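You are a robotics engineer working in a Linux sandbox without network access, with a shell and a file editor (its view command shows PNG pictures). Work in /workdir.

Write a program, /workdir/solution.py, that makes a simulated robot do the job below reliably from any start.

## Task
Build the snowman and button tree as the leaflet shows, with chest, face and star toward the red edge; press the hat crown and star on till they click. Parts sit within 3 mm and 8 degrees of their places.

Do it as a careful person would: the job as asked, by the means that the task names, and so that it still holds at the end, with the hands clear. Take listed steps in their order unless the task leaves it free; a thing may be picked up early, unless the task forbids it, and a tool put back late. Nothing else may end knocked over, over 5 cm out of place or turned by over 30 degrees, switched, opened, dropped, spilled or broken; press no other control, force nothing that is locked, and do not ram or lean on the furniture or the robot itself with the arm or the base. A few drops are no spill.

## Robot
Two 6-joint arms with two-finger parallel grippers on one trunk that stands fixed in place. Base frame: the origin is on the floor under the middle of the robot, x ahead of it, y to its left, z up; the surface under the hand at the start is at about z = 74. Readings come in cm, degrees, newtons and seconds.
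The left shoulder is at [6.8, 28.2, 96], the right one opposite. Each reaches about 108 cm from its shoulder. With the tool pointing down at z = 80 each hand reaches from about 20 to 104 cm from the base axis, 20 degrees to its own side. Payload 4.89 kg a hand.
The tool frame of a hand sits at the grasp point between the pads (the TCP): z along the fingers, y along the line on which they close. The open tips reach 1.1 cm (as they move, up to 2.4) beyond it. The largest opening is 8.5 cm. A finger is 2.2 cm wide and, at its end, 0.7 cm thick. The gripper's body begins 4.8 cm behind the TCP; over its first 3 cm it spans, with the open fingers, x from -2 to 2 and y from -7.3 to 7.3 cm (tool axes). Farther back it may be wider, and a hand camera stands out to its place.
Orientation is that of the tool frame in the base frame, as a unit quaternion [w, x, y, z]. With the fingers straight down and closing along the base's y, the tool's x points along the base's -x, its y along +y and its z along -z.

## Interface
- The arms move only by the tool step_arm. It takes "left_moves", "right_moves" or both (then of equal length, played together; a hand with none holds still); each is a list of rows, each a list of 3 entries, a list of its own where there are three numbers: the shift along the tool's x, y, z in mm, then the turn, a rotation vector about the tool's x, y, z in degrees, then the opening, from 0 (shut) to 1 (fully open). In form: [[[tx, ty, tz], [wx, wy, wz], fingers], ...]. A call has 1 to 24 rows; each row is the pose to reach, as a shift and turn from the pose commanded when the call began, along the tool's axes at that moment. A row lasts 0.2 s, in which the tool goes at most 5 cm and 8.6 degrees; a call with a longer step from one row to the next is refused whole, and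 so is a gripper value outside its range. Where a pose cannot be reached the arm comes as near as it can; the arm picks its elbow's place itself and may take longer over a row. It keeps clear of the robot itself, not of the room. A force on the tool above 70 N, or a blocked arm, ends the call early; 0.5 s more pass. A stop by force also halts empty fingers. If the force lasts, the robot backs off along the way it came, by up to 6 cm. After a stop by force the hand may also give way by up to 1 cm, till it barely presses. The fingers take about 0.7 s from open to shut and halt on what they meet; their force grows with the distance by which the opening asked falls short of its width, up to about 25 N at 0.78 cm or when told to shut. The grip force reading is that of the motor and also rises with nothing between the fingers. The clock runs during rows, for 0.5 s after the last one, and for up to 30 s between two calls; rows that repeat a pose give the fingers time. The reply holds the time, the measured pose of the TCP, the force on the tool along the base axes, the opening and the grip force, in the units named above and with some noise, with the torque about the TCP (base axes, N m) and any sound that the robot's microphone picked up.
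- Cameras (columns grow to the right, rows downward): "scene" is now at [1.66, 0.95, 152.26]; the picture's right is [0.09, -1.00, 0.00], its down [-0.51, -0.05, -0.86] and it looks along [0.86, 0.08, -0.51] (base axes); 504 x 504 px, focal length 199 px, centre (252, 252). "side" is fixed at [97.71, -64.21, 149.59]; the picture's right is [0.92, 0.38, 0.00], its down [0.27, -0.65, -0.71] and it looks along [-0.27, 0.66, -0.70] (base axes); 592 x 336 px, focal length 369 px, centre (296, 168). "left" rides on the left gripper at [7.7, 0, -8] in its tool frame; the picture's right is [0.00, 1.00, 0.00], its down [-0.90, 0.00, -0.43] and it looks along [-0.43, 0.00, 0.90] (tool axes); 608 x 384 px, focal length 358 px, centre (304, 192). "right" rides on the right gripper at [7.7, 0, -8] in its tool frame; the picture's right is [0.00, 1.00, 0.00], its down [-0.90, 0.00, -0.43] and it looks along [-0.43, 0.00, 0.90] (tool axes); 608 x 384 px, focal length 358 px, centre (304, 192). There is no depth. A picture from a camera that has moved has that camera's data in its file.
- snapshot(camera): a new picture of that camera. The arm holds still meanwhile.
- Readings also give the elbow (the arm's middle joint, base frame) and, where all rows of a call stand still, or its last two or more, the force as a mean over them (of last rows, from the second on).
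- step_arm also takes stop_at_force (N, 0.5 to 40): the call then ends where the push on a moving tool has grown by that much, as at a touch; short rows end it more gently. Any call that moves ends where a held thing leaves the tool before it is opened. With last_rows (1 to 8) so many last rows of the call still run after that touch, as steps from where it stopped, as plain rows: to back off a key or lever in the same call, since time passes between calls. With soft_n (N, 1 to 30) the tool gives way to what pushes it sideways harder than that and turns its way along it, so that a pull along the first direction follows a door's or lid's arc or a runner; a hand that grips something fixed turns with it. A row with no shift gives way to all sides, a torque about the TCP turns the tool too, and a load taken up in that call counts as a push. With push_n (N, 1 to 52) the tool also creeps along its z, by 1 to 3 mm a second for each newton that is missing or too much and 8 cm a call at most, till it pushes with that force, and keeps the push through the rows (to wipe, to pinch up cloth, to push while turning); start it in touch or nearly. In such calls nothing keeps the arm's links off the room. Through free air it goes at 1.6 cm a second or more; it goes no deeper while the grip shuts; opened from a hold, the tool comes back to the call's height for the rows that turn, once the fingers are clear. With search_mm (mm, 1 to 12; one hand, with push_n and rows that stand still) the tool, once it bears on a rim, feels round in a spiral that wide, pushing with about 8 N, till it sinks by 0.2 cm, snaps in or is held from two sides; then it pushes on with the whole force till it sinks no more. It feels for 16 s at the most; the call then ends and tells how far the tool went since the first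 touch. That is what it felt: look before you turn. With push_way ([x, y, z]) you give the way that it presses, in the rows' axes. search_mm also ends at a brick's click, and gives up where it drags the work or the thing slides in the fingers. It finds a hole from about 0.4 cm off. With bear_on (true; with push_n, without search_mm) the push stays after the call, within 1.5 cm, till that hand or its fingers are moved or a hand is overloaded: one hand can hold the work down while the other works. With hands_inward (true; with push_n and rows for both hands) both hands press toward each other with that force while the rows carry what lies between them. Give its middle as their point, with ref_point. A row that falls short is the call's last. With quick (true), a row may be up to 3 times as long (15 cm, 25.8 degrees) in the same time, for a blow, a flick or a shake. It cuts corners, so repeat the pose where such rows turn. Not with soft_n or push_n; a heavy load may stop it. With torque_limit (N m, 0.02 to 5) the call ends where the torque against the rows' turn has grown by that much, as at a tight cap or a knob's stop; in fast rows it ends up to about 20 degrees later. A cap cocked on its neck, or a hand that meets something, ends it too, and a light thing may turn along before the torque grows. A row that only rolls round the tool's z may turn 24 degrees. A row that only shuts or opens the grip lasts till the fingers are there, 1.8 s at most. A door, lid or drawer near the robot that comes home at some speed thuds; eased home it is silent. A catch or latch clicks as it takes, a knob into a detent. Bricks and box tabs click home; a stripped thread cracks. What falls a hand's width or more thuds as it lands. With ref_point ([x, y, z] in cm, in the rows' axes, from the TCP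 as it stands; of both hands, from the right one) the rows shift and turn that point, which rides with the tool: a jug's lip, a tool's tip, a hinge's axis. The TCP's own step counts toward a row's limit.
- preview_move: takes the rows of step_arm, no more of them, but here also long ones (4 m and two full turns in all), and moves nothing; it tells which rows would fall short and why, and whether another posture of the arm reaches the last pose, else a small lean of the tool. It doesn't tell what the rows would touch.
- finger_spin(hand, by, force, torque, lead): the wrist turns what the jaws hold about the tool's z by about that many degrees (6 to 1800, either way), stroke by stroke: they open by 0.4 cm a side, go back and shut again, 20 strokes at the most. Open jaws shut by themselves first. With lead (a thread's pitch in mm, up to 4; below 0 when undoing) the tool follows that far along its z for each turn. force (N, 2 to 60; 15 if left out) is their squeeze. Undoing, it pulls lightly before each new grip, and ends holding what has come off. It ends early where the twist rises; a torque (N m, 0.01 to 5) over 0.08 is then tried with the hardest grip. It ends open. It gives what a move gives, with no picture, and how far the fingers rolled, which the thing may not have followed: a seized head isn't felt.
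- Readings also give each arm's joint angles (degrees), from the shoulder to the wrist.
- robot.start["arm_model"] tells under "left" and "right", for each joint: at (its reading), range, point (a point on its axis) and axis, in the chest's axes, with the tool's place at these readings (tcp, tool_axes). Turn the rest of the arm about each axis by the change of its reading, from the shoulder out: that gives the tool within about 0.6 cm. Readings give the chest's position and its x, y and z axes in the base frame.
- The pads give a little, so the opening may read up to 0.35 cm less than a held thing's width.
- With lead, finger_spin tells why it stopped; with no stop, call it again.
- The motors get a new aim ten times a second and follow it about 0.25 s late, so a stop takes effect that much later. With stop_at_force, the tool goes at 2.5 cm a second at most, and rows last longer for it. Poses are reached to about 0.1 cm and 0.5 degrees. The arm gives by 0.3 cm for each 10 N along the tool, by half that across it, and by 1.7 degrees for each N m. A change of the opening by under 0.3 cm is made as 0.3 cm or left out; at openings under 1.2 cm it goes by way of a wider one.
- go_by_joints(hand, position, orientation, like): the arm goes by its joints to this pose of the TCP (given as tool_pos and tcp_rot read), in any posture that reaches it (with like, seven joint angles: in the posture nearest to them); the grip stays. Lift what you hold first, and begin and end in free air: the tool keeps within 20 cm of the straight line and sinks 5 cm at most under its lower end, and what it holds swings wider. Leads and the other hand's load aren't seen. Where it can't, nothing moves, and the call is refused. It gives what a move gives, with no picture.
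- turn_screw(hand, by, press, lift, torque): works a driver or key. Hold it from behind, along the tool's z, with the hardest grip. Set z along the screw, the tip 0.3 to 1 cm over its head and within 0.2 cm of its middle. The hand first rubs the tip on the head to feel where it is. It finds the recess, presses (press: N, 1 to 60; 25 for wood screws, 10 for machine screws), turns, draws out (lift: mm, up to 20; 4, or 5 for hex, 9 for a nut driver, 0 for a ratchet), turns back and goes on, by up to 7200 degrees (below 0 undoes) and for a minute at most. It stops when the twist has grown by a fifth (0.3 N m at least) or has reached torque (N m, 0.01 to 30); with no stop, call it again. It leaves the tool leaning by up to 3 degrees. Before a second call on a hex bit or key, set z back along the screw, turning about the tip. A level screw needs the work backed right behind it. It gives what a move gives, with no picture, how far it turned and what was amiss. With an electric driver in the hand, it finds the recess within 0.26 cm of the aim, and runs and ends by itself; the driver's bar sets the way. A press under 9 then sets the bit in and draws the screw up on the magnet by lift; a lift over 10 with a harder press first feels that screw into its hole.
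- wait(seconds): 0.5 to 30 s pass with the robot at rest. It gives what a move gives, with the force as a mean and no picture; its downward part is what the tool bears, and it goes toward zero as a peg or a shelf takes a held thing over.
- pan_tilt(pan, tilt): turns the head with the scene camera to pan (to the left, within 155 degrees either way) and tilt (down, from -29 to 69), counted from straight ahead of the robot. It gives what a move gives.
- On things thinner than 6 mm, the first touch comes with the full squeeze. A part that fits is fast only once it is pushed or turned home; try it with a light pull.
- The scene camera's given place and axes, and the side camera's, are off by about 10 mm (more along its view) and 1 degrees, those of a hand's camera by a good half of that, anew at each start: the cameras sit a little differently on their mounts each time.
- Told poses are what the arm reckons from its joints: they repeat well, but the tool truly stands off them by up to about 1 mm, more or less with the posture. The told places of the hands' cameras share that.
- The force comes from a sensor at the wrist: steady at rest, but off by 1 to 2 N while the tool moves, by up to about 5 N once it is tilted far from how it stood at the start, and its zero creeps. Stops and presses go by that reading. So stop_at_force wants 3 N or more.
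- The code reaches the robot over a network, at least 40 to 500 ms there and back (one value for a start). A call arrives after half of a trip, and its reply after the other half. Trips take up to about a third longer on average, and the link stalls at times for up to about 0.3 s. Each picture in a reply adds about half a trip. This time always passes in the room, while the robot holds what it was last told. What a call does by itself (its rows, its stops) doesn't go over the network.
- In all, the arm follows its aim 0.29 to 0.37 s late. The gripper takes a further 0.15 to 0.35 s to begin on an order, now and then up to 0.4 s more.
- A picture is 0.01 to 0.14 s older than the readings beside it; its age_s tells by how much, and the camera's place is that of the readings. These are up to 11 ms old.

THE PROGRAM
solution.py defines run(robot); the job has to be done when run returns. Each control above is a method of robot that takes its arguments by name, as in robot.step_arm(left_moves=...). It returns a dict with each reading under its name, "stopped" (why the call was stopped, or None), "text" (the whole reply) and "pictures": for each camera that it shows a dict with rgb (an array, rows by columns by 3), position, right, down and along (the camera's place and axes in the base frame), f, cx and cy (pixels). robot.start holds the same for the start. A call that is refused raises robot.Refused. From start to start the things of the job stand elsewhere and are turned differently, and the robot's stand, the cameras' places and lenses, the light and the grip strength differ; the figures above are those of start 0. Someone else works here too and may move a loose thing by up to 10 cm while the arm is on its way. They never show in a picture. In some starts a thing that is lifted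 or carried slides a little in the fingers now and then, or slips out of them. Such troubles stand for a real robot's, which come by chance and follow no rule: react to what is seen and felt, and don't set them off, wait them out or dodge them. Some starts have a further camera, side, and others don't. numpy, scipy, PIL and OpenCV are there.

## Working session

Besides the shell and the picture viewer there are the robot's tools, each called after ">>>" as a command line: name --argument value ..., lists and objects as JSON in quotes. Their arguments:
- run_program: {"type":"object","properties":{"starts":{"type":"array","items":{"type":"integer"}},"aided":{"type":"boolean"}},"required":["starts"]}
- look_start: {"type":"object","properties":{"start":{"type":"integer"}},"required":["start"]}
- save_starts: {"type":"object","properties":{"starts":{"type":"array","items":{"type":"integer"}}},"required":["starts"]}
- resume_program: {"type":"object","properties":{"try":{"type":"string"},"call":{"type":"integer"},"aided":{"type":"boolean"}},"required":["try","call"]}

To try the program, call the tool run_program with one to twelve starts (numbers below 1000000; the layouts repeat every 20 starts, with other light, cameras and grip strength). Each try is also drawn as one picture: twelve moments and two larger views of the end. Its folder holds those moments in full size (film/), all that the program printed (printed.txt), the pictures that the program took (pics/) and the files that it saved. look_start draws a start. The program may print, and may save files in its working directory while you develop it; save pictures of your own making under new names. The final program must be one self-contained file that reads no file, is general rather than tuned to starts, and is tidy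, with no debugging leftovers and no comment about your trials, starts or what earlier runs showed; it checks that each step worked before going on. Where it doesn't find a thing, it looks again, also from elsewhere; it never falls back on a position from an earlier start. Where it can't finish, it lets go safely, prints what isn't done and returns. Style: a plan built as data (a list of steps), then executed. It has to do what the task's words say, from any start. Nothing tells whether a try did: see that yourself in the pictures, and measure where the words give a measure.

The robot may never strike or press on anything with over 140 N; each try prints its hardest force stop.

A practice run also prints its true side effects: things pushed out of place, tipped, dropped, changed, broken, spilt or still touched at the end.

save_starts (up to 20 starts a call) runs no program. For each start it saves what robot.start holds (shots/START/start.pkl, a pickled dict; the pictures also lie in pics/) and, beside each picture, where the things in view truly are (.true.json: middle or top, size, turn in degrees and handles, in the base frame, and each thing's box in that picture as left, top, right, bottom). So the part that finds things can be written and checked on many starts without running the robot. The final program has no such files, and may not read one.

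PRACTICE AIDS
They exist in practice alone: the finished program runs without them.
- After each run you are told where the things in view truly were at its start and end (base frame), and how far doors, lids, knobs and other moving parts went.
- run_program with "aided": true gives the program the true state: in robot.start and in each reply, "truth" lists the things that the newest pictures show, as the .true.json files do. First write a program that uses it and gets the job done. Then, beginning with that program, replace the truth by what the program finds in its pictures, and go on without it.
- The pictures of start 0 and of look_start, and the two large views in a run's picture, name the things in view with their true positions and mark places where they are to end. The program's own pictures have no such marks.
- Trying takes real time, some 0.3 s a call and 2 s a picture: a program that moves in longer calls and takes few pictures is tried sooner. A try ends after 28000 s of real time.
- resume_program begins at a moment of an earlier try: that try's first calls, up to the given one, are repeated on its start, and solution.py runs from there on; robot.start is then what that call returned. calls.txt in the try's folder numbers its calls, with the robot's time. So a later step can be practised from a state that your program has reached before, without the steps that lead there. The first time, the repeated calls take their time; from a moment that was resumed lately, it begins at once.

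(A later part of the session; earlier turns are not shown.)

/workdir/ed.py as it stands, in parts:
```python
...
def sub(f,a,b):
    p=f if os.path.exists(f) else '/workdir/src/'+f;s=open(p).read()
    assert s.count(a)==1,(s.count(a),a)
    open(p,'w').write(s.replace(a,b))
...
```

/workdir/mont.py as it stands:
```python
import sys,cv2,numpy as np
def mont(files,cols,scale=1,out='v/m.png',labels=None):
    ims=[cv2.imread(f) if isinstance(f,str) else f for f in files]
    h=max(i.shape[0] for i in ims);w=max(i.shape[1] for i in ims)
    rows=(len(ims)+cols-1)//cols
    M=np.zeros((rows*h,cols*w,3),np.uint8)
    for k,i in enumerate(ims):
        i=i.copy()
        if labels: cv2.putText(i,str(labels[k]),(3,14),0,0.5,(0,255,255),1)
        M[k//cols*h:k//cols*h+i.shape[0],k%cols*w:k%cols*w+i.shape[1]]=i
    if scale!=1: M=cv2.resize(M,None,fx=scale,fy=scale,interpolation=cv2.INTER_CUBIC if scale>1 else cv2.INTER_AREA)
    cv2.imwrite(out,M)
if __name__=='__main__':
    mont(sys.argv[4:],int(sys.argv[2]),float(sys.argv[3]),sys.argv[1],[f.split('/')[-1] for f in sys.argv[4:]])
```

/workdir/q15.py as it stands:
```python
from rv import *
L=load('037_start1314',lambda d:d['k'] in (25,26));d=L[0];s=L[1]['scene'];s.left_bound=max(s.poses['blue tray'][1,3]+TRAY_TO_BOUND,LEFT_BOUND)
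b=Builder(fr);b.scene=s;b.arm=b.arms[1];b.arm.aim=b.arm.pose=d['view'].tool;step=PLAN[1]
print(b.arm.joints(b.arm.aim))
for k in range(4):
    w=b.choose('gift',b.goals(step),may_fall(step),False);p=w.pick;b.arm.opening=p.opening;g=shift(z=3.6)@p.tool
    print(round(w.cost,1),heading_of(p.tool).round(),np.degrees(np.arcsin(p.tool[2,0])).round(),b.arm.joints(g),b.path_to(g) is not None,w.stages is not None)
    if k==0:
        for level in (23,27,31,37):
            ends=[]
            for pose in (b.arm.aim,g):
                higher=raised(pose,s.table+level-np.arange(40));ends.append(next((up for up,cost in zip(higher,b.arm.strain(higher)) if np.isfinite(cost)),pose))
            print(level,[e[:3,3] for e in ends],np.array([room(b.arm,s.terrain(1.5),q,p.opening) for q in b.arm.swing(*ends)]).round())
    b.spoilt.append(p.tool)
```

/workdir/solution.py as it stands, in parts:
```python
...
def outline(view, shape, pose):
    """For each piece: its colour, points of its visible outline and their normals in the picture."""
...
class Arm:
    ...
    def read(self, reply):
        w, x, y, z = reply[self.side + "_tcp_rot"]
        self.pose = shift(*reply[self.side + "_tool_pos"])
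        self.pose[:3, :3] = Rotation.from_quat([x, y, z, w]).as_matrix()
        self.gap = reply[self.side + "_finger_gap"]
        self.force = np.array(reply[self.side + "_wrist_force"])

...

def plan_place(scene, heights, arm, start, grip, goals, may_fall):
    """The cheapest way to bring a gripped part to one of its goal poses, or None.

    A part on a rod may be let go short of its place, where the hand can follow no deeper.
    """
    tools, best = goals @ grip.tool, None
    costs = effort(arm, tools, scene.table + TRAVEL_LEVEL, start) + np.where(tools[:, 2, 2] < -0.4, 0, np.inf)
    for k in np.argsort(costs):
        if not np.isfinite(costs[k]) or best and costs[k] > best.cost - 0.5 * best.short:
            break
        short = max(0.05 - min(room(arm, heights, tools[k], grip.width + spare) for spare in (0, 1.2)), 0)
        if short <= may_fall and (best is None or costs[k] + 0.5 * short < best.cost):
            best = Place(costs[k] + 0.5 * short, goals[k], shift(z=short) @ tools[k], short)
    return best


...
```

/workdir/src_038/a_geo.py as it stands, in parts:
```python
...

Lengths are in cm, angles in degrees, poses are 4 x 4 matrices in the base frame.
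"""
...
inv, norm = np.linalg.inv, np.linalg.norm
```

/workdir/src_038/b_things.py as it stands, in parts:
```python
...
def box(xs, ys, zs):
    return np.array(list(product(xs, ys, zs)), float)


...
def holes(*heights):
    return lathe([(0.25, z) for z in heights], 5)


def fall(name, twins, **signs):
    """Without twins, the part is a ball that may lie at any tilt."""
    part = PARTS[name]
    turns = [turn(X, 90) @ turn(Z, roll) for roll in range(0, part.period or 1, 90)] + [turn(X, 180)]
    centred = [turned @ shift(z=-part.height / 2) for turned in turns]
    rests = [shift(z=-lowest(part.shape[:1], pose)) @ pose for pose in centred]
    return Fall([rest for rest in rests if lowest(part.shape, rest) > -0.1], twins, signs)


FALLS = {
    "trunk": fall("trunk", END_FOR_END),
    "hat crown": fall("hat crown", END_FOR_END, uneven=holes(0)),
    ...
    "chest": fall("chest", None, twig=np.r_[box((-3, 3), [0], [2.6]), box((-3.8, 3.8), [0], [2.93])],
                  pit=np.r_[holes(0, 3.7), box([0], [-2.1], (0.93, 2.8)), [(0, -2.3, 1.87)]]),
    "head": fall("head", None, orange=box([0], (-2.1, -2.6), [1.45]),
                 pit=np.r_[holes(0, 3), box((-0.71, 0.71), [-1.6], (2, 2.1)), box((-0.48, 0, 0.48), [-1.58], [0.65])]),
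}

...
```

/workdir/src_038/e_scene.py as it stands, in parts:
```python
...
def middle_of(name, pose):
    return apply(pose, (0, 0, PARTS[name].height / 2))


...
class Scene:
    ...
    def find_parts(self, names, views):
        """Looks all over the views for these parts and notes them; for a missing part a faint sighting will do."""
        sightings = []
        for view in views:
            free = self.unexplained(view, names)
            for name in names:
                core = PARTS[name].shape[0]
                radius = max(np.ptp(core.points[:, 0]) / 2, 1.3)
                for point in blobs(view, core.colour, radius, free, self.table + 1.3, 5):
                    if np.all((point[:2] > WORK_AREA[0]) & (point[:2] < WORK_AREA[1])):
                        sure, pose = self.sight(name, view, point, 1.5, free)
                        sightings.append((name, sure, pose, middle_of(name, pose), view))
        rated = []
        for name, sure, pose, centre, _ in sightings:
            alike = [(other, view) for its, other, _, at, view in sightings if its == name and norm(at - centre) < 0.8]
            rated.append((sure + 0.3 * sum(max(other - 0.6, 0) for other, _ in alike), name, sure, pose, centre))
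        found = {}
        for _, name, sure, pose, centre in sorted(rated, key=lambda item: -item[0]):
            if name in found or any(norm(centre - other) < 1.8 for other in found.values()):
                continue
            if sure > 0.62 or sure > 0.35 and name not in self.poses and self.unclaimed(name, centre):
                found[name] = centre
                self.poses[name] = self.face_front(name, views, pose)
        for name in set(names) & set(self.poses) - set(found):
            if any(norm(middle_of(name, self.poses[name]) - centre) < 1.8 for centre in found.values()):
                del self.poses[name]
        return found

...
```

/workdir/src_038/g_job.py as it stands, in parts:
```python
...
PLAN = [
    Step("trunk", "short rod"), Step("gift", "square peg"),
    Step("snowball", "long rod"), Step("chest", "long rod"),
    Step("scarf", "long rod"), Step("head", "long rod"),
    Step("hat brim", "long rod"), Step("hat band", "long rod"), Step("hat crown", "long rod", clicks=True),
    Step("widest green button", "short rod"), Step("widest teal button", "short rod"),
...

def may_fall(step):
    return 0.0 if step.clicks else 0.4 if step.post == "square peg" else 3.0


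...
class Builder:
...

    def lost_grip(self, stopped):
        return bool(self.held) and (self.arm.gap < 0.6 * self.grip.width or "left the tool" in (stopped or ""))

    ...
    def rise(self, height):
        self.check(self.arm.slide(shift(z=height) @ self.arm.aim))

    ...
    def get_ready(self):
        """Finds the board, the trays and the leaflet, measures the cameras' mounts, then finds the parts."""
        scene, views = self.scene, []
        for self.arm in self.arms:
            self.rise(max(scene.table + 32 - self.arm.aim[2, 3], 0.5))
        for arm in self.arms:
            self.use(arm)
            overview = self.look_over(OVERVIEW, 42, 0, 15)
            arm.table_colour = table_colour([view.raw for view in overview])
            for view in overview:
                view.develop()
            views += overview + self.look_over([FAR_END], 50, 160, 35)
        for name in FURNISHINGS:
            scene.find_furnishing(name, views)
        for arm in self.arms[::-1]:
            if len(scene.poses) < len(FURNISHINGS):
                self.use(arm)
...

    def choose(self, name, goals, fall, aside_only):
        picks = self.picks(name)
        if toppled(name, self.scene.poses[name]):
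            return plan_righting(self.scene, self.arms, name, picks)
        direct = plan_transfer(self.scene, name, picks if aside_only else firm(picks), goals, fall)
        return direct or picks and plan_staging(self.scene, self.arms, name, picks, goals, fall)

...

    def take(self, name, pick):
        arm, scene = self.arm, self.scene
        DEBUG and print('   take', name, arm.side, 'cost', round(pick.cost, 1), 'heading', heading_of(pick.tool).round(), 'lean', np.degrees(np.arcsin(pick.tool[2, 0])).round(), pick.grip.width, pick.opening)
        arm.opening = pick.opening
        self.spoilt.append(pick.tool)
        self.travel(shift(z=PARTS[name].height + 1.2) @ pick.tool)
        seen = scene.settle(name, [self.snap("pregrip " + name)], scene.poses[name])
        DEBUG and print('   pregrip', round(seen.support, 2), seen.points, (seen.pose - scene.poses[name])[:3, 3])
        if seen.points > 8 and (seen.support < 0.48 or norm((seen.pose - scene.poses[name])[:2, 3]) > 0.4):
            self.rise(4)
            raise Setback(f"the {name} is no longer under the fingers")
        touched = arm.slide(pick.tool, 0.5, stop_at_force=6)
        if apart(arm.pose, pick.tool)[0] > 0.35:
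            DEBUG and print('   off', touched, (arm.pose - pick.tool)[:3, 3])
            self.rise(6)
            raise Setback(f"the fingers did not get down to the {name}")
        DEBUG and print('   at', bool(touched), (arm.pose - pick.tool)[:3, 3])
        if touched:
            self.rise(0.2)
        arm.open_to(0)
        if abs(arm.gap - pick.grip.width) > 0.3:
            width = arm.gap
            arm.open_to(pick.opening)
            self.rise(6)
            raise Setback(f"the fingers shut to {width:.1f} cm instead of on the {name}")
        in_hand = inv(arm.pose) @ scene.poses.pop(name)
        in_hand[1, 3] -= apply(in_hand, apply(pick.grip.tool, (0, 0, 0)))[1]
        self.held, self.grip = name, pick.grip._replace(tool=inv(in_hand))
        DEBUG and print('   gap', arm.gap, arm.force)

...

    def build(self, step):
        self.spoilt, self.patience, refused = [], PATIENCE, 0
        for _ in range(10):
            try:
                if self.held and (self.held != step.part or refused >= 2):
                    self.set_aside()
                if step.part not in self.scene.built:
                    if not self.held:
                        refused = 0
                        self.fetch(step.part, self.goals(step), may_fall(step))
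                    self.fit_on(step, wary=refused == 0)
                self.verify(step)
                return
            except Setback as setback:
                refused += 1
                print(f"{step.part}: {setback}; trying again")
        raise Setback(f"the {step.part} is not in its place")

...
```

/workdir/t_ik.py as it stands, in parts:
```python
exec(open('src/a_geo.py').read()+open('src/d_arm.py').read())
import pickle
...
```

```bash
cd /workdir && cat > e9.py <<'E'
from ed import *
import re
sub('src/e_scene.py','sightings.append((name, sure, pose, middle_of(name, pose), view))','sightings.append((name, sure, pose, middle_of(name, pose)))')
sub('src/e_scene.py','''        for name, sure, pose, centre, _ in sightings:
            alike = [(other, view) for its, other, _, at, view in sightings if its == name and norm(at - centre) < 0.8]
            rated.append((sure + 0.3 * sum(max(other - 0.6, 0) for other, _ in alike), name, sure, pose, centre))
''','''        for name, sure, pose, centre in sightings:
            alike = [other for its_name, other, _, at in sightings if its_name == name and norm(at - centre) < 0.8]
            rated.append((sure + 0.3 * sum(max(other - 0.6, 0) for other in alike), name, sure, pose, centre))
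''')
s=open('src/g_job.py').read()
s=s.replace('may_fall(step)','allowed_fall(step)').replace('goals, fall','goals, may_fall')
open('src/g_job.py','w').write(s)
sub('src/g_job.py','''def allowed_fall(step):
''','''def allowed_fall(step):
    """How far above its place a part may be let go."""
''')
sub('src/g_job.py','''        for self.arm in self.arms:
            self.rise(max(scene.table + 32 - self.arm.aim[2, 3], 0.5))
''','''        for arm in self.arms:
            self.arm = arm
            self.rise(max(scene.table + 32 - arm.aim[2, 3], 0.5))
''')
sub('src/g_job.py','''    def choose(self, name, goals, may_fall, aside_only):
''','''    def choose(self, name, goals, may_fall, aside_only):
        """The next transfer of a loose part: to a goal if one grip will do, else to where it can be taken anew."""
''')
sub('src/g_job.py','''    def take(self, name, pick):
''','''    def take(self, name, pick):
        """Grips a part, checking that it still lies under the fingers and that they shut on it."""
''')
sub('src/g_job.py','''    def build(self, step):
''','''    def build(self, step):
        """Carries out one step of the plan until the part is seen in its place."""
''')
sub('src/g_job.py','''    def lost_grip(self''','''    def lost_grip(self''')
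s=open('src/b_things.py').read()
s=s.replace('def fall(name','def after_fall(name').replace(': fall("',': after_fall("')
s=s.replace('''                  pit=np.r_[holes(0, 3.7)''','''                        pit=np.r_[holes(0, 3.7)''').replace('''                 pit=np.r_[holes(0, 3), box((-0.71, 0.71), [-1.6], (2, 2.1)), box((-0.48, 0, 0.48), [-1.58], [0.65])]),''','''                       pit=np.r_[holes(0, 3), box((-0.71, 0.71), [-1.6], (2, 2.1)),
                                 box((-0.48, 0, 0.48), [-1.58], [0.65])]),''')
open('src/b_things.py','w').write(s)
sub('src/a_geo.py','''Lengths are in cm''','''The hand cameras find every thing by fitting a model of its outline. PLAN lists the parts in the leaflet's
order; each is taken, measured in the fingers, lowered onto its post by feel and checked in a picture.

Lengths are in cm''')
E
python e9.py; sed -i 's/may_fall(step)/allowed_fall(step)/g' x_drop.py q15.py; python final.py; python -m pyflakes solution.py 2>&1 | head; cat > unused.py <<'E'
import ast,re
s=open('solution.py').read();t=ast.parse(s)
names=[n.id for n in ast.walk(t) if isinstance(n,ast.Name) and isinstance(n.ctx,ast.Load)]+[n.attr for n in ast.walk(t) if isinstance(n,ast.Attribute) and isinstance(n.ctx,ast.Load)]
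for n in ast.walk(t):
    if isinstance(n,(ast.FunctionDef,ast.ClassDef)) and n.name not in names: print('unused def',n.name)
    if isinstance(n,ast.Attribute) and isinstance(n.ctx,ast.Store) and n.attr not in names: print('unused attr',n.attr)
    if isinstance(n,ast.FunctionDef):
        ld={m.id for m in ast.walk(n) if isinstance(m,ast.Name) and isinstance(m.ctx,ast.Load)}
        st={m.id for m in ast.walk(n) if isinstance(m,ast.Name) and isinstance(m.ctx,ast.Store)}|{a.arg for a in n.args.args}
        if st-ld-{'_','self'}: print(n.name,st-ld-{'_','self'})
for n in t.body:
    if isinstance(n,ast.Assign):
        for m in ast.walk(n):
            if isinstance(m,ast.Name) and isinstance(m.ctx,ast.Store) and m.id not in names: print('unused',m.id)
import builtins
defined={n.name for n in ast.walk(t) if isinstance(n,(ast.FunctionDef,ast.ClassDef))}|{n.id for n in ast.walk(t) if isinstance(n,ast.Name) and isinstance(n.ctx,ast.Store)}|{n.arg for n in ast.walk(t) if isinstance(n,ast.arg)}|{(a.asname or a.name) for n in ast.walk(t) if isinstance(n,(ast.Import,ast.ImportFrom)) for a in n.names}|set(dir(builtins))|{n.name for n in ast.walk(t) if isinstance(n,ast.ExceptHandler)}
print('undefined',{n.id for n in ast.walk(t) if isinstance(n,ast.Name)}-defined)
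E
python unused.py; grep -n "#" solution.py | grep -v "# ---" | cut -c1-150; grep -n "print(\|open(" solution.py | cut -c1-150; sed -n '/^FALLS/,/^}/p' solution.py; python -c "exec(open('solution.py').read())"
```

```text
1821 lines; []
python3.13: No module named pyflakes
unused def run
unused def __init__
unused def __init__
unused def __init__
unused def __init__
undefined set()
84:# A convex piece of one colour. A hollow one is a hole with that colour round it.
166:# A grip is a tool pose in the part's frame, the part's width between the pads, a cost, how much
167:# higher it may be taken, and whether it is firm enough to fit the part with.
170:# period: the turn after which a part looks the same. rests: the ways in which it can lie, upright first.
171:# details: further outlines that show while it is held.
248:# How a tall part may lie after a fall: its further rests, the turns about its middle that hardly change its
249:# outline, and the signs that tell those apart. Signs are points by colour or by relief.
284:# In the board's frame the red edge lies toward -y, and so does the front of every part.
323:# The tan tray has a peg for the star; it is allowed for in both corners in which it can be.
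329:# Shades of each colour as log(R/G), log(B/G) and log(brightness), the table top being 0, 0, 0.
360:    # Paper and the board are warmer than the table, however they are lit.
595:# How a hole shows: as a pit in a light face, as an uneven spot in a dark one. Filter, its size, and a clear response.
633:# How far ahead and to its side an idle hand waits, and how far the other hand keeps from it.
755:# A wall stands to the left: the arm keeps within this bound at first, then within so far of the blue tray's middle.
955:        # The board's long edges still fit when it has been moved along them.
979:# The room of a pose that comes too near the wall.
986:# A way to move a part: the pick, and where it is put down first if that grip cannot bring it to its goal.
1101:        # Grips that differ only by a turn about a round part's axis are of one kind.
1253:# How often the hands may set out for a part within one step.
1255:# Where the hands look to get an overview: x, and y toward the hand's own side.
1259:# Views of the board that show how a camera sits on its hand: heading toward the own side, lean, distance.
1724:            print(f"The {step.part} slipped out of the fingers over its post.")
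1772:            print(f"The {name} clicked, but the pictures do not confirm how it sits.")
1799:                print(f"{step.part}: {setback}; trying again")
1808:                print("While clearing up:", impasse)
1817:        print("The snowman and the tree are built.")
1820:        print(f"Stopped because {impasse}. Not in place: {', '.join(missing)}.")
FALLS = {
    "trunk": after_fall("trunk", END_FOR_END),
    "hat crown": after_fall("hat crown", END_FOR_END, uneven=holes(0)),
    "gift": after_fall("gift", ANY_FACE_UP, pit=holes(0), yellow=lathe([(1.32, 0.6), (1.32, 1.8), (0.7, 2.4)], 4)),
    "snowball": after_fall("snowball", None, pit=holes(0, 4.4)),
    "chest": after_fall("chest", None, twig=np.r_[box((-3, 3), [0], [2.6]), box((-3.8, 3.8), [0], [2.93])],
                        pit=np.r_[holes(0, 3.7), box([0], [-2.1], (0.93, 2.8)), [(0, -2.3, 1.87)]]),
    "head": after_fall("head", None, orange=box([0], (-2.1, -2.6), [1.45]),
                       pit=np.r_[holes(0, 3), box((-0.71, 0.71), [-1.6], (2, 2.1)),
                                 box((-0.48, 0, 0.48), [-1.58], [0.65])]),
}
```

```bash
cd /workdir && cp solution.py final_039.py && rm -rf src_039 && cp -r src src_039 && md5sum solution.py
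```

```text
ba25eac181fac5b34b76bfd99f8aa57d  solution.py
```

>>> run_program --starts '[1501,1503,1504,1505,1509,1511,1514,1516,1519,1513,1507,1500]'

```text
start 1501: the program ran to its end; ended at 686 s after 366 calls; force stops 0; side effects: none; picture: runs/039_start1501/film.png
truly, at the start (base frame, cm): snow board middle [58.7, -1.5, 82.6], turned -84.0 degrees; large snowball middle [54.3, 24.9, 76.7], turned -88.0 degrees; snowman chest middle [63.5, 25.2, 76.3], turned -88.0 degrees; scarf ring middle [44.8, 33.1, 75.0], turned -88.0 degrees; snowman head middle [44.8, 16.1, 76.0], turned -88.0 degrees; hat brim middle [54.6, 16.4, 74.9], turned -88.0 degrees; hat band middle [63.2, 33.7, 74.9], turned -88.0 degrees; tree trunk middle [54.5, -20.7, 75.6], turned -90.0 degrees; widest green tree button middle [54.5, -29.2, 75.0], turned -90.0 degrees; widest teal tree button middle [45.3, -20.7, 75.0], turned -90.0 degrees; large green tree button middle [71.4, -18.2, 74.5], turned 125.0 degrees; large teal tree button middle [45.3, -37.7, 75.0], turned -90.0 degrees; medium green tree button middle [83.7, -24.7, 74.5], turned 6.0 degrees; medium teal tree button middle [54.5, -37.7, 75.0], turned -90.0 degrees; small green tree button middle [45.3, -29.2, 75.0], turned -90.0 degrees; small teal tree button middle [63.8, 16.7, 75.0], turned -88.0 degrees
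truly, at the end (base frame, cm): snow board middle [58.9, -1.4, 82.6], turned -84.0 degrees; large snowball middle [59.6, 4.3, 78.2], turned -113.0 degrees; snowman chest middle [59.5, 4.4, 82.2], turned -83.0 degrees; scarf ring middle [59.5, 4.3, 84.6], turned -100.0 degrees; snowman head middle [58.9, 4.3, 86.6], turned -83.0 degrees; hat brim middle [59.5, 4.4, 88.5], turned -93.0 degrees; hat band middle [59.5, 4.4, 89.4], turned -102.0 degrees; tree trunk middle [60.8, -6.8, 77.1], turned -73.0 degrees; widest green tree button middle [60.7, -6.8, 78.7], turned -65.0 degrees; widest teal tree button middle [60.8, -6.8, 79.8], turned -94.0 degrees; large green tree button middle [60.8, -6.8, 80.9], turned 161.0 degrees; large teal tree button middle [60.8, -6.8, 82.0], turned -74.0 degrees; medium green tree button middle [60.7, -6.8, 83.1], turned 51.0 degrees; medium teal tree button middle [60.8, -6.8, 84.2], turned -75.0 degrees; small green tree button middle [60.8, -6.8, 85.3], turned -94.0 degrees; small teal tree button middle [60.8, -6.8, 86.4], turned -70.0 degrees
The snowman and the tree are built.

start 1503: the program ran to its end; ended at 863 s after 372 calls; force stops 0; side effects: none; picture: runs/039_start1503/film.png
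truly, at the start (base frame, cm): snow board middle [73.9, 2.5, 82.6], turned 133.0 degrees; large snowball middle [74.2, 31.0, 76.7], turned -90.0 degrees; snowman chest middle [83.4, 31.0, 76.3], turned -90.0 degrees; scarf ring middle [65.0, 39.5, 75.0], turned -90.0 degrees; snowman head middle [64.3, 22.5, 76.0], turned -90.0 degrees; hat brim middle [74.1, 22.5, 74.9], turned -90.0 degrees; hat band middle [83.4, 39.5, 74.9], turned -90.0 degrees; tree trunk middle [73.2, -18.8, 75.6], turned -98.0 degrees; widest green tree button middle [72.0, -27.2, 75.0], turned -98.0 degrees; widest teal tree button middle [64.0, -17.6, 75.0], turned -98.0 degrees; large green tree button middle [102.7, -22.3, 74.5], turned -46.0 degrees; large teal tree button middle [61.8, -34.4, 75.0], turned -98.0 degrees; medium green tree button middle [94.7, -9.1, 74.5], turned 176.0 degrees; medium teal tree button middle [70.9, -35.7, 75.0], turned -98.0 degrees; small green tree button middle [62.9, -26.0, 75.0], turned -98.0 degrees; small teal tree button middle [88.8, 14.8, 74.5], turned 113.0 degrees
truly, at the end (base frame, cm): snow board middle [73.9, 2.5, 82.6], turned 133.0 degrees; large snowball middle [76.9, -2.5, 78.2], turned -81.0 degrees; snowman chest middle [76.9, -2.3, 82.2], turned 133.0 degrees; scarf ring middle [76.9, -2.4, 84.6], turned -158.0 degrees; snowman head middle [77.3, -1.9, 86.6], turned 133.0 degrees; hat brim middle [76.8, -2.4, 88.5], turned -127.0 degrees; hat band middle [76.9, -2.4, 89.4], turned -147.0 degrees; tree trunk middle [69.2, 5.8, 77.1], turned -66.0 degrees; widest green tree button middle [69.2, 5.9, 78.7], turned -65.0 degrees; widest teal tree button middle [69.2, 5.8, 79.8], turned -75.0 degrees; large green tree button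 middle [69.2, 5.8, 80.9], turned -63.0 degrees; large teal tree button middle [69.2, 5.8, 82.0], turned -45.0 degrees; medium green tree button middle [69.3, 5.9, 83.1], turned 168.0 degrees; medium teal tree button middle [69.3, 5.8, 84.2], turned -56.0 degrees; small green tree button middle [69.2, 5.9, 85.3], turned -55.0 degrees; small teal tree button middle [69.2, 5.8, 86.4], turned 76.0 degrees
The snowman and the tree are built.

start 1504: the program ran to its end; ended at 705 s after 363 calls; force stops 0; side effects: none; picture: runs/039_start1504/film.png
truly, at the start (base frame, cm): snow board middle [59.4, -4.8, 82.6], turned -169.0 degrees; large snowball middle [54.8, 23.4, 76.7], turned -86.0 degrees; snowman chest middle [63.9, 24.1, 76.3], turned -86.0 degrees; scarf ring middle [45.0, 31.3, 75.0], turned -86.0 degrees; snowman head middle [45.5, 14.2, 76.0], turned -86.0 degrees; hat brim middle [55.4, 15.0, 74.9], turned -86.0 degrees; hat band middle [63.1, 31.3, 74.9], turned 24.0 degrees; tree trunk middle [53.9, -21.8, 75.6], turned -98.0 degrees; widest green tree button middle [52.6, -30.2, 75.0], turned -98.0 degrees; widest teal tree button middle [44.8, -20.5, 75.0], turned -98.0 degrees; large green tree button middle [63.5, -31.8, 75.0], turned -11.0 degrees; large teal tree button middle [42.3, -37.3, 75.0], turned -98.0 degrees; medium green tree button middle [82.4, -20.6, 74.5], turned 69.0 degrees; medium teal tree button middle [51.4, -38.6, 75.0], turned -98.0 degrees; small green tree button middle [43.5, -28.9, 75.0], turned -98.0 degrees; small teal tree button middle [65.7, 14.2, 75.0], turned -49.0 degrees
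truly, at the end (base frame, cm): snow board middle [59.7, -5.1, 82.6], turned -166.0 degrees; large snowball middle [65.5, -4.9, 78.2], turned -89.0 degrees; snowman chest middle [65.4, -4.9, 82.2], turned -166.0 degrees; scarf ring middle [65.5, -4.9, 84.6], turned -140.0 degrees; snowman head middle [65.3, -4.2, 86.6], turned -167.0 degrees; hat brim middle [65.5, -4.9, 88.5], turned -111.0 degrees; hat band middle [65.5, -4.9, 89.4], turned -19.0 degrees; tree trunk middle [54.7, -7.6, 77.1], turned -64.0 degrees; widest green tree button middle [54.5, -7.6, 78.7], turned -94.0 degrees; widest teal tree button middle [54.6, -7.6, 79.8], turned -85.0 degrees; large green tree button middle [54.6, -7.7, 80.9], turned 23.0 degrees; large teal tree button middle [54.6, -7.7, 82.0], turned -44.0 degrees; medium green tree button middle [54.7, -7.7, 83.1], turned 52.0 degrees; medium teal tree button middle [54.6, -7.7, 84.2], turned -95.0 degrees; small green tree button middle [54.6, -7.6, 85.3], turned -53.0 degrees; small teal tree button middle [54.6, -7.6, 86.4], turned -96.0 degrees
The snowman and the tree are built.

start 1505: the program ran to its end; ended at 684 s after 350 calls; force stops 0; side effects: none; picture: runs/039_start1505/film.png
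truly, at the start (base frame, cm): snow board middle [62.4, 3.4, 82.6], turned -51.0 degrees; large snowball middle [64.3, 32.0, 76.7], turned -93.0 degrees; snowman chest middle [74.4, 31.1, 76.3], turned -56.0 degrees; scarf ring middle [55.5, 40.9, 75.0], turned -93.0 degrees; snowman head middle [54.0, 24.0, 76.0], turned -93.0 degrees; hat brim middle [63.9, 23.5, 74.9], turned -93.0 degrees; hat band middle [73.9, 40.0, 74.9], turned -93.0 degrees; tree trunk middle [64.5, -15.7, 75.6], turned -90.0 degrees; widest green tree button middle [64.5, -24.2, 75.0], turned -90.0 degrees; widest teal tree button middle [55.3, -15.7, 75.0], turned -90.0 degrees; large green tree button middle [74.6, -23.1, 75.0], turned 173.0 degrees; large teal tree button middle [55.3, -32.7, 75.0], turned -90.0 degrees; medium green tree button middle [85.3, -22.1, 74.5], turned 144.0 degrees; medium teal tree button middle [64.5, -32.7, 75.0], turned -90.0 degrees; small green tree button middle [55.3, -24.2, 75.0], turned -90.0 degrees; small teal tree button middle [73.1, 23.1, 75.0], turned -93.0 degrees
truly, at the end (base frame, cm): snow board middle [62.1, 3.2, 82.6], turned -52.0 degrees; large snowball middle [59.5, 8.3, 78.2], turned -83.0 degrees; snowman chest middle [59.6, 8.3, 82.2], turned -52.0 degrees; scarf ring middle [59.6, 8.3, 84.6], turned -106.0 degrees; snowman head middle [59.0, 7.9, 86.6], turned -52.0 degrees; hat brim middle [59.5, 8.3, 88.5], turned -105.0 degrees; hat band middle [59.6, 8.3, 89.4], turned -113.0 degrees; tree trunk middle [66.3, -0.5, 77.1], turned -72.0 degrees; widest green tree button middle [66.4, -0.5, 78.7], turned -72.0 degrees; widest teal tree button middle [66.4, -0.5, 79.8], turned -93.0 degrees; large green tree button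 middle [66.3, -0.5, 80.9], turned -180.0 degrees; large teal tree button middle [66.3, -0.5, 82.0], turned -90.0 degrees; medium green tree button middle [66.3, -0.5, 83.1], turned -178.0 degrees; medium teal tree button middle [66.3, -0.5, 84.2], turned -83.0 degrees; small green tree button middle [66.3, -0.5, 85.3], turned -91.0 degrees; small teal tree button middle [66.4, -0.5, 86.4], turned -106.0 degrees
The snowman and the tree are built.

start 1509: the program ran to its end; ended at 868 s after 433 calls; force stops 0; side effects: none; picture: runs/039_start1509/film.png
truly, at the start (base frame, cm): snow board middle [62.3, -1.5, 82.6], turned 8.0 degrees; large snowball middle [65.0, 28.0, 76.7], turned -89.0 degrees; snowman chest middle [74.7, 26.2, 76.3], turned 9.0 degrees; scarf ring middle [55.6, 36.3, 75.0], turned -89.0 degrees; snowman head middle [55.3, 19.3, 76.0], turned -89.0 degrees; hat brim middle [65.1, 19.5, 74.9], turned -89.0 degrees; hat band middle [77.4, 34.1, 74.9], turned 96.0 degrees; tree trunk middle [63.5, -24.4, 75.6], turned -92.0 degrees; widest green tree button middle [63.3, -32.9, 75.0], turned -92.0 degrees; widest teal tree button middle [54.3, -24.1, 75.0], turned -92.0 degrees; large green tree button middle [72.7, -24.6, 75.0], turned -92.0 degrees; large teal tree button middle [53.9, -41.1, 75.0], turned -92.0 degrees; medium green tree button middle [81.6, -22.1, 74.5], turned 178.0 degrees; medium teal tree button middle [63.1, -41.4, 75.0], turned -92.0 degrees; small green tree button middle [54.1, -32.6, 75.0], turned -92.0 degrees; small teal tree button middle [74.3, 19.6, 75.0], turned -89.0 degrees
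truly, at the end (base frame, cm): snow board middle [62.7, -1.5, 82.6], turned 8.0 degrees; large snowball middle [57.0, -1.1, 78.2], turned -96.0 degrees; snowman chest middle [57.0, -1.1, 82.2], turned 9.0 degrees; scarf ring middle [57.0, -1.1, 84.6], turned -137.0 degrees; snowman head middle [57.0, -1.7, 86.6], turned 8.0 degrees; hat brim middle [57.0, -1.1, 88.5], turned -110.0 degrees; hat band middle [57.0, -1.1, 89.4], turned 43.0 degrees; tree trunk middle [68.1, 0.5, 77.1], turned -74.0 degrees; widest green tree button middle [68.1, 0.6, 78.7], turned -73.0 degrees; widest teal tree button middle [68.0, 0.5, 79.8], turned -93.0 degrees; large green tree button middle [68.1, 0.6, 80.9], turned -84.0 degrees; large teal tree button middle [68.0, 0.5, 82.0], turned -83.0 degrees; medium green tree button middle [68.1, 0.6, 83.1], turned -154.0 degrees; medium teal tree button middle [68.0, 0.5, 84.2], turned -59.0 degrees; small green tree button middle [68.0, 0.5, 85.3], turned -83.0 degrees; small teal tree button middle [68.0, 0.6, 86.4], turned -111.0 degrees
scarf: the scarf is no longer under the fingers; trying again
star: the star did not go down its post; trying again
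star: the star did not go down its post; trying again
The snowman and the tree are built.

start 1511: the program ran to its end; ended at 775 s after 385 calls; force stops 0; side effects: none; picture: runs/039_start1511/film.png
truly, at the start (base frame, cm): snow board middle [72.9, 3.9, 82.6], turned -161.0 degrees; large snowball middle [69.2, 30.1, 76.7], turned -87.0 degrees; snowman chest middle [79.8, 30.5, 76.3], turned -87.0 degrees; scarf ring middle [59.6, 38.1, 75.0], turned -87.0 degrees; snowman head middle [59.9, 21.1, 76.0], turned -87.0 degrees; hat brim middle [69.7, 21.6, 74.9], turned -87.0 degrees; hat band middle [78.0, 39.1, 74.9], turned -87.0 degrees; tree trunk middle [69.5, -15.7, 75.6], turned -90.0 degrees; widest green tree button middle [69.5, -24.2, 75.0], turned -90.0 degrees; widest teal tree button middle [60.3, -15.7, 75.0], turned -90.0 degrees; large green tree button middle [92.5, -15.0, 74.5], turned 82.0 degrees; large teal tree button middle [60.3, -32.7, 75.0], turned -90.0 degrees; medium green tree button middle [81.0, -14.0, 75.0], turned 126.0 degrees; medium teal tree button middle [69.5, -32.7, 75.0], turned -90.0 degrees; small green tree button middle [60.3, -24.2, 75.0], turned -90.0 degrees; small teal tree button middle [80.1, 20.1, 75.0], turned 147.0 degrees
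truly, at the end (base frame, cm): snow board middle [73.0, 3.7, 82.6], turned -162.0 degrees; large snowball middle [78.6, 4.3, 78.2], turned -85.0 degrees; snowman chest middle [78.7, 4.3, 82.2], turned -163.0 degrees; scarf ring middle [78.7, 4.3, 84.6], turned -140.0 degrees; snowman head middle [78.4, 5.0, 86.6], turned -161.0 degrees; hat brim middle [78.7, 4.3, 88.5], turned -119.0 degrees; hat band middle [78.7, 4.3, 89.4], turned -139.0 degrees; tree trunk middle [68.1, 0.9, 77.1], turned -72.0 degrees; widest green tree button middle [68.1, 0.9, 78.7], turned -71.0 degrees; widest teal tree button middle [68.0, 0.9, 79.8], turned -91.0 degrees; large green tree button middle [68.0, 0.8, 80.9], turned 129.0 degrees; large teal tree button middle [68.0, 0.9, 82.0], turned -84.0 degrees; medium green tree button middle [68.0, 0.9, 83.1], turned 155.0 degrees; medium teal tree button middle [68.0, 0.9, 84.2], turned -72.0 degrees; small green tree button middle [68.0, 0.9, 85.3], turned -81.0 degrees; small teal tree button middle [68.0, 0.9, 86.4], turned 118.0 degrees
The snowman and the tree are built.

start 1514: the program ran to its end; ended at 733 s after 377 calls; force stops 0; side effects: none; picture: runs/039_start1514/film.png
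truly, at the start (base frame, cm): snow board middle [55.7, -1.2, 82.6], turned 25.0 degrees; large snowball middle [55.5, 23.9, 76.7], turned -91.0 degrees; snowman chest middle [64.7, 23.8, 76.3], turned -91.0 degrees; scarf ring middle [46.4, 32.5, 75.0], turned -91.0 degrees; snowman head middle [45.6, 15.5, 76.0], turned -91.0 degrees; hat brim middle [55.4, 15.4, 74.9], turned -91.0 degrees; hat band middle [64.8, 32.3, 74.9], turned -91.0 degrees; tree trunk middle [53.2, -19.9, 75.6], turned -94.0 degrees; widest green tree button middle [52.6, -28.4, 75.0], turned -94.0 degrees; widest teal tree button middle [44.0, -19.3, 75.0], turned -94.0 degrees; large green tree button middle [76.9, -14.3, 74.5], turned 7.0 degrees; large teal tree button middle [42.9, -36.3, 75.0], turned -94.0 degrees; medium green tree button middle [64.1, -39.4, 75.0], turned -5.0 degrees; medium teal tree button middle [52.1, -36.9, 75.0], turned -94.0 degrees; small green tree button middle [43.5, -27.8, 75.0], turned -94.0 degrees; small teal tree button middle [67.9, 12.5, 75.0], turned -62.0 degrees
truly, at the end (base frame, cm): snow board middle [55.8, -1.4, 82.6], turned 24.0 degrees; large snowball middle [50.3, -2.5, 78.2], turned -92.0 degrees; snowman chest middle [50.3, -2.6, 82.2], turned 24.0 degrees; scarf ring middle [50.3, -2.6, 84.6], turned -97.0 degrees; snowman head middle [50.5, -3.1, 86.6], turned 24.0 degrees; hat brim middle [50.3, -2.6, 88.5], turned -115.0 degrees; hat band middle [50.2, -2.6, 89.4], turned -106.0 degrees; tree trunk middle [60.4, 2.0, 77.1], turned -80.0 degrees; widest green tree button middle [60.4, 2.0, 78.7], turned -79.0 degrees; widest teal tree button middle [60.4, 1.9, 79.8], turned -100.0 degrees; large green tree button middle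 [60.5, 2.0, 80.9], turned 31.0 degrees; large teal tree button middle [60.5, 1.9, 82.0], turned -91.0 degrees; medium green tree button middle [60.5, 2.0, 83.1], turned -11.0 degrees; medium teal tree button middle [60.4, 1.9, 84.2], turned -40.0 degrees; small green tree button middle [60.5, 1.9, 85.3], turned -41.0 degrees; small teal tree button middle [60.5, 1.9, 86.4], turned -68.0 degrees
The snowman and the tree are built.

start 1516: the program ran to its end; ended at 804 s after 370 calls; force stops 0; side effects: none; picture: runs/039_start1516/film.png
truly, at the start (base frame, cm): snow board middle [55.1, 8.5, 82.6], turned 27.0 degrees; large snowball middle [54.1, 35.2, 76.7], turned -91.0 degrees; snowman chest middle [63.3, 35.0, 76.3], turned -91.0 degrees; scarf ring middle [45.1, 43.9, 75.0], turned -91.0 degrees; snowman head middle [44.0, 26.9, 76.0], turned -91.0 degrees; hat brim middle [53.9, 26.7, 74.9], turned -91.0 degrees; hat band middle [63.5, 43.5, 74.9], turned -91.0 degrees; tree trunk middle [50.6, -12.9, 75.6], turned -87.0 degrees; widest green tree button middle [51.1, -21.4, 75.0], turned -87.0 degrees; widest teal tree button middle [41.4, -13.5, 75.0], turned -87.0 degrees; large green tree button middle [75.3, -20.5, 74.5], turned -89.0 degrees; large teal tree button middle [42.5, -30.5, 75.0], turned -87.0 degrees; medium green tree button middle [75.5, -6.3, 74.5], turned -29.0 degrees; medium teal tree button middle [51.6, -29.9, 75.0], turned -87.0 degrees; small green tree button middle [41.9, -22.0, 75.0], turned -87.0 degrees; small teal tree button middle [63.1, 26.5, 75.0], turned -91.0 degrees
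truly, at the end (base frame, cm): snow board middle [55.2, 8.5, 82.6], turned 27.0 degrees; large snowball middle [49.7, 7.0, 78.2], turned -90.0 degrees; snowman chest middle [49.7, 6.9, 82.2], turned 27.0 degrees; scarf ring middle [49.6, 6.9, 84.6], turned -93.0 degrees; snowman head middle [50.0, 6.4, 86.6], turned 26.0 degrees; hat brim middle [49.6, 7.0, 88.5], turned -115.0 degrees; hat band middle [49.7, 7.0, 89.4], turned -143.0 degrees; tree trunk middle [59.7, 12.1, 77.1], turned -90.0 degrees; widest green tree button middle [59.6, 12.1, 78.7], turned -78.0 degrees; widest teal tree button middle [59.6, 12.0, 79.8], turned -100.0 degrees; large green tree button middle [59.6, 12.1, 80.9], turned -71.0 degrees; large teal tree button middle [59.6, 12.0, 82.0], turned -98.0 degrees; medium green tree button middle [59.6, 12.1, 83.1], turned -13.0 degrees; medium teal tree button middle [59.6, 12.1, 84.2], turned -79.0 degrees; small green tree button middle [59.7, 12.1, 85.3], turned -99.0 degrees; small teal tree button middle [59.7, 12.1, 86.4], turned -104.0 degrees
The snowman and the tree are built.

start 1519: the program ran to its end; ended at 912 s after 385 calls; force stops 0; side effects: none; picture: runs/039_start1519/film.png
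truly, at the start (base frame, cm): snow board middle [72.6, -1.0, 82.6], turned -9.0 degrees; large snowball middle [69.5, 24.8, 76.7], turned -90.0 degrees; snowman chest middle [78.7, 24.8, 76.3], turned -90.0 degrees; scarf ring middle [60.3, 33.3, 75.0], turned -90.0 degrees; snowman head middle [59.6, 16.3, 76.0], turned -90.0 degrees; hat brim middle [69.5, 16.3, 74.9], turned -90.0 degrees; hat band middle [78.7, 33.3, 74.9], turned -90.0 degrees; tree trunk middle [68.6, -23.9, 75.6], turned -94.0 degrees; widest green tree button middle [67.9, -32.4, 75.0], turned -94.0 degrees; widest teal tree button middle [59.4, -23.2, 75.0], turned -94.0 degrees; large green tree button middle [77.8, -24.6, 75.0], turned -94.0 degrees; large teal tree button middle [58.1, -40.1, 75.0], turned -94.0 degrees; medium green tree button middle [86.4, -31.6, 74.5], turned -37.0 degrees; medium teal tree button middle [67.3, -40.8, 75.0], turned -94.0 degrees; small green tree button middle [58.8, -31.7, 75.0], turned -94.0 degrees; small teal tree button middle [77.8, 15.0, 75.0], turned 87.0 degrees
truly, at the end (base frame, cm): snow board middle [72.8, -1.2, 82.6], turned -8.0 degrees; large snowball middle [67.4, 0.8, 78.2], turned -121.0 degrees; snowman chest middle [67.5, 0.8, 82.2], turned -8.0 degrees; scarf ring middle [67.5, 0.8, 84.6], turned -106.0 degrees; snowman head middle [67.4, 0.2, 86.6], turned -8.0 degrees; hat brim middle [67.5, 0.9, 88.5], turned -108.0 degrees; hat band middle [67.5, 0.8, 89.4], turned -126.0 degrees; tree trunk middle [78.6, -0.7, 77.1], turned -104.0 degrees; widest green tree button middle [78.6, -0.7, 78.7], turned -92.0 degrees; widest teal tree button middle [78.5, -0.8, 79.8], turned -123.0 degrees; large green tree button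 middle [78.5, -0.7, 80.9], turned -102.0 degrees; large teal tree button middle [78.5, -0.7, 82.0], turned -113.0 degrees; medium green tree button middle [78.6, -0.8, 83.1], turned -6.0 degrees; medium teal tree button middle [78.5, -0.8, 84.2], turned -83.0 degrees; small green tree button middle [78.6, -0.7, 85.3], turned -123.0 degrees; small teal tree button middle [78.6, -0.8, 86.4], turned 88.0 degrees
scarf: the scarf is no longer under the fingers; trying again
The snowman and the tree are built.

start 1513: the program ran to its end; ended at 894 s after 424 calls; force stops 0; side effects: none; picture: runs/039_start1513/film.png
truly, at the start (base frame, cm): snow board middle [68.4, 7.0, 82.6], turned 25.0 degrees; large snowball middle [69.5, 34.8, 76.7], turned -90.0 degrees; snowman chest middle [78.7, 34.7, 76.3], turned -90.0 degrees; scarf ring middle [60.4, 43.3, 75.0], turned -90.0 degrees; snowman head middle [59.6, 26.3, 76.0], turned -90.0 degrees; hat brim middle [69.5, 26.3, 74.9], turned -90.0 degrees; hat band middle [78.8, 43.2, 74.9], turned -90.0 degrees; tree trunk middle [67.7, -13.8, 75.6], turned -91.0 degrees; widest green tree button middle [67.5, -22.3, 75.0], turned -91.0 degrees; widest teal tree button middle [58.5, -13.6, 75.0], turned -91.0 degrees; large green tree button middle [86.3, -16.1, 74.5], turned -8.0 degrees; large teal tree button middle [58.2, -30.6, 75.0], turned -91.0 degrees; medium green tree button middle [86.2, -8.4, 74.5], turned -122.0 degrees; medium teal tree button middle [67.4, -30.8, 75.0], turned -91.0 degrees; small green tree button middle [58.3, -22.1, 75.0], turned -91.0 degrees; small teal tree button middle [78.0, 27.6, 75.0], turned -148.0 degrees
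truly, at the end (base frame, cm): snow board middle [68.5, 7.5, 82.6], turned 23.0 degrees; large snowball middle [62.9, 6.4, 78.2], turned -85.0 degrees; snowman chest middle [63.0, 6.4, 82.2], turned 24.0 degrees; scarf ring middle [62.9, 6.5, 84.6], turned -98.0 degrees; snowman head middle [63.2, 5.8, 86.6], turned 23.0 degrees; hat brim middle [62.9, 6.5, 88.5], turned -106.0 degrees; hat band middle [62.9, 6.4, 89.4], turned -73.0 degrees; tree trunk middle [73.2, 10.7, 77.1], turned -56.0 degrees; widest green tree button middle [73.2, 10.8, 78.7], turned -98.0 degrees; widest teal tree button middle [73.3, 10.8, 79.8], turned -118.0 degrees; large green tree button middle [73.3, 10.8, 80.9], turned 27.0 degrees; large teal tree button middle [73.3, 10.8, 82.0], turned -88.0 degrees; medium green tree button middle [73.3, 10.8, 83.1], turned -88.0 degrees; medium teal tree button middle [73.3, 10.8, 84.2], turned -100.0 degrees; small green tree button middle [73.3, 10.8, 85.3], turned -119.0 degrees; small teal tree button middle [73.3, 10.8, 86.4], turned -163.0 degrees
gift: the gift did not go down its post; trying again
gift: the gift did not go down its post; trying again
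The snowman and the tree are built.

start 1507: the program ran to its end; ended at 827 s after 366 calls; force stops 0; side effects: none; picture: runs/039_start1507/film.png
truly, at the start (base frame, cm): snow board middle [66.6, 2.1, 82.6], turned -91.0 degrees; large snowball middle [59.4, 30.3, 76.7], turned -96.0 degrees; snowman chest middle [68.5, 29.3, 76.3], turned -96.0 degrees; scarf ring middle [51.1, 39.8, 75.0], turned -96.0 degrees; snowman head middle [48.7, 22.9, 76.0], turned -96.0 degrees; hat brim middle [58.5, 21.9, 74.9], turned -96.0 degrees; hat band middle [71.2, 37.0, 74.9], turned 172.0 degrees; tree trunk middle [59.5, -15.7, 75.6], turned -90.0 degrees; widest green tree button middle [59.5, -24.2, 75.0], turned -90.0 degrees; widest teal tree button middle [50.3, -15.7, 75.0], turned -90.0 degrees; large green tree button middle [84.8, -13.7, 74.5], turned -34.0 degrees; large teal tree button middle [50.3, -32.7, 75.0], turned -90.0 degrees; medium green tree button middle [68.1, -26.7, 75.0], turned 92.0 degrees; medium teal tree button middle [59.5, -32.7, 75.0], turned -90.0 degrees; small green tree button middle [50.3, -24.2, 75.0], turned -90.0 degrees; small teal tree button middle [68.3, 19.1, 75.0], turned 25.0 degrees
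truly, at the end (base frame, cm): snow board middle [66.5, 2.2, 82.6], turned -92.0 degrees; large snowball middle [67.9, 7.7, 78.2], turned -117.0 degrees; snowman chest middle [68.0, 7.7, 82.2], turned -92.0 degrees; scarf ring middle [68.0, 7.7, 84.6], turned -149.0 degrees; snowman head middle [67.2, 7.8, 86.6], turned -92.0 degrees; hat brim middle [67.9, 7.7, 88.5], turned -89.0 degrees; hat band middle [67.9, 7.8, 89.4], turned 120.0 degrees; tree trunk middle [67.6, -3.5, 77.1], turned -92.0 degrees; widest green tree button middle [67.4, -3.4, 78.7], turned -85.0 degrees; widest teal tree button middle [67.5, -3.4, 79.8], turned -102.0 degrees; large green tree button middle [67.4, -3.5, 80.9], turned 4.0 degrees; large teal tree button middle [67.5, -3.4, 82.0], turned -93.0 degrees; medium green tree button middle [67.5, -3.4, 83.1], turned 102.0 degrees; medium teal tree button middle [67.5, -3.4, 84.2], turned -83.0 degrees; small green tree button middle [67.5, -3.4, 85.3], turned -101.0 degrees; small teal tree button middle [67.5, -3.4, 86.4], turned 13.0 degrees
The snowman and the tree are built.

start 1500: the program ran to its end; ended at 1027 s after 488 calls; force stops 0; side effects: none; picture: runs/039_start1500/film.png
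truly, at the start (base frame, cm): snow board middle [82.3, -0.4, 82.6], turned -176.0 degrees; large snowball middle [74.5, 29.8, 76.7], turned -90.0 degrees; snowman chest middle [83.7, 29.8, 76.3], turned -90.0 degrees; scarf ring middle [65.3, 38.3, 75.0], turned -90.0 degrees; snowman head middle [64.6, 21.3, 76.0], turned -90.0 degrees; hat brim middle [74.5, 21.3, 74.9], turned -90.0 degrees; hat band middle [85.3, 37.7, 74.9], turned -47.0 degrees; tree trunk middle [74.5, -15.7, 75.6], turned -90.0 degrees; widest green tree button middle [74.5, -24.2, 75.0], turned -90.0 degrees; widest teal tree button middle [65.3, -15.7, 75.0], turned -90.0 degrees; large green tree button middle [84.2, -28.1, 75.0], turned -119.0 degrees; large teal tree button middle [65.3, -32.7, 75.0], turned -90.0 degrees; medium green tree button middle [90.9, -18.1, 74.5], turned -116.0 degrees; medium teal tree button middle [74.5, -32.7, 75.0], turned -90.0 degrees; small green tree button middle [65.3, -24.2, 75.0], turned -90.0 degrees; small teal tree button middle [85.9, 18.5, 75.0], turned 20.0 degrees
truly, at the end (base frame, cm): snow board middle [82.2, -0.4, 82.6], turned -176.0 degrees; large snowball middle [87.9, -1.2, 78.2], turned -87.0 degrees; snowman chest middle [87.9, -1.2, 82.2], turned -176.0 degrees; scarf ring middle [87.9, -1.1, 84.6], turned -155.0 degrees; snowman head middle [87.9, -0.5, 86.6], turned -176.0 degrees; hat brim middle [87.9, -1.2, 88.5], turned -76.0 degrees; hat band middle [87.9, -1.2, 89.4], turned -85.0 degrees; tree trunk middle [76.7, -2.0, 77.1], turned -87.0 degrees; widest green tree button middle [76.7, -2.0, 78.7], turned -66.0 degrees; widest teal tree button middle [76.6, -2.0, 79.8], turned -74.0 degrees; large green tree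 button middle [76.6, -2.0, 80.9], turned -84.0 degrees; large teal tree button middle [76.7, -1.9, 82.0], turned -56.0 degrees; medium green tree button middle [76.6, -2.0, 83.1], turned -111.0 degrees; medium teal tree button middle [76.7, -2.0, 84.2], turned -66.0 degrees; small green tree button middle [76.7, -2.0, 85.3], turned -47.0 degrees; small teal tree button middle [76.7, -2.0, 86.4], turned -21.0 degrees
gift: the gift is no longer under the fingers; trying again
gift: the gift did not go down its post; trying again
gift: the gift slipped out of the fingers; trying again
small teal button: the small teal button slipped out of the fingers; trying again
The snowman and the tree are built.
```

```bash
cd /workdir; ls runs/039_start1500 runs/039_start1500/film; ls runs/039_start1500/pics | tail -4; ls runs/039_start1500/pics | wc -l; tail -5 runs/039_start1500/calls.txt | cut -c1-250; cat > q17.py <<'E'
import glob,sys,cv2,numpy as np
from mont import mont
T=[];N=[]
for r in sorted(glob.glob(f'runs/{sys.argv[1]}_*')):
    f=sorted(glob.glob(r+'/pics/*.png')+glob.glob(r+'/pics/*.jpg'))[-1];im=cv2.imread(f)
    T.append(cv2.resize((255*(im[0:330,130:480]/255.)**0.8).astype(np.uint8),None,fx=1.08,fy=1.08));N.append(r[-4:]+' '+f.split('/')[-1])
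mont(T,4,1,'v/a.png',N)
E
python q17.py 039
```

```text
runs/039_start1500:
calls.txt
film
film.png
pics
printed.txt
solution.py

runs/039_start1500/film:
00_0s.png
01_27s.png
02_71s.png
03_124s.png
04_181s.png
05_228s.png
06_343s.png
07_426s.png
08_588s.png
09_724s.png
10_946s.png
11_1027s.png
528_right.json
528_right.png
536_right.json
536_right.png
302
484 1018.1 s step_arm
485 1019.9 s step_arm
486 1020.0 s snapshot
487 1023.5 s step_arm
488 1026.7 s step_arm
```

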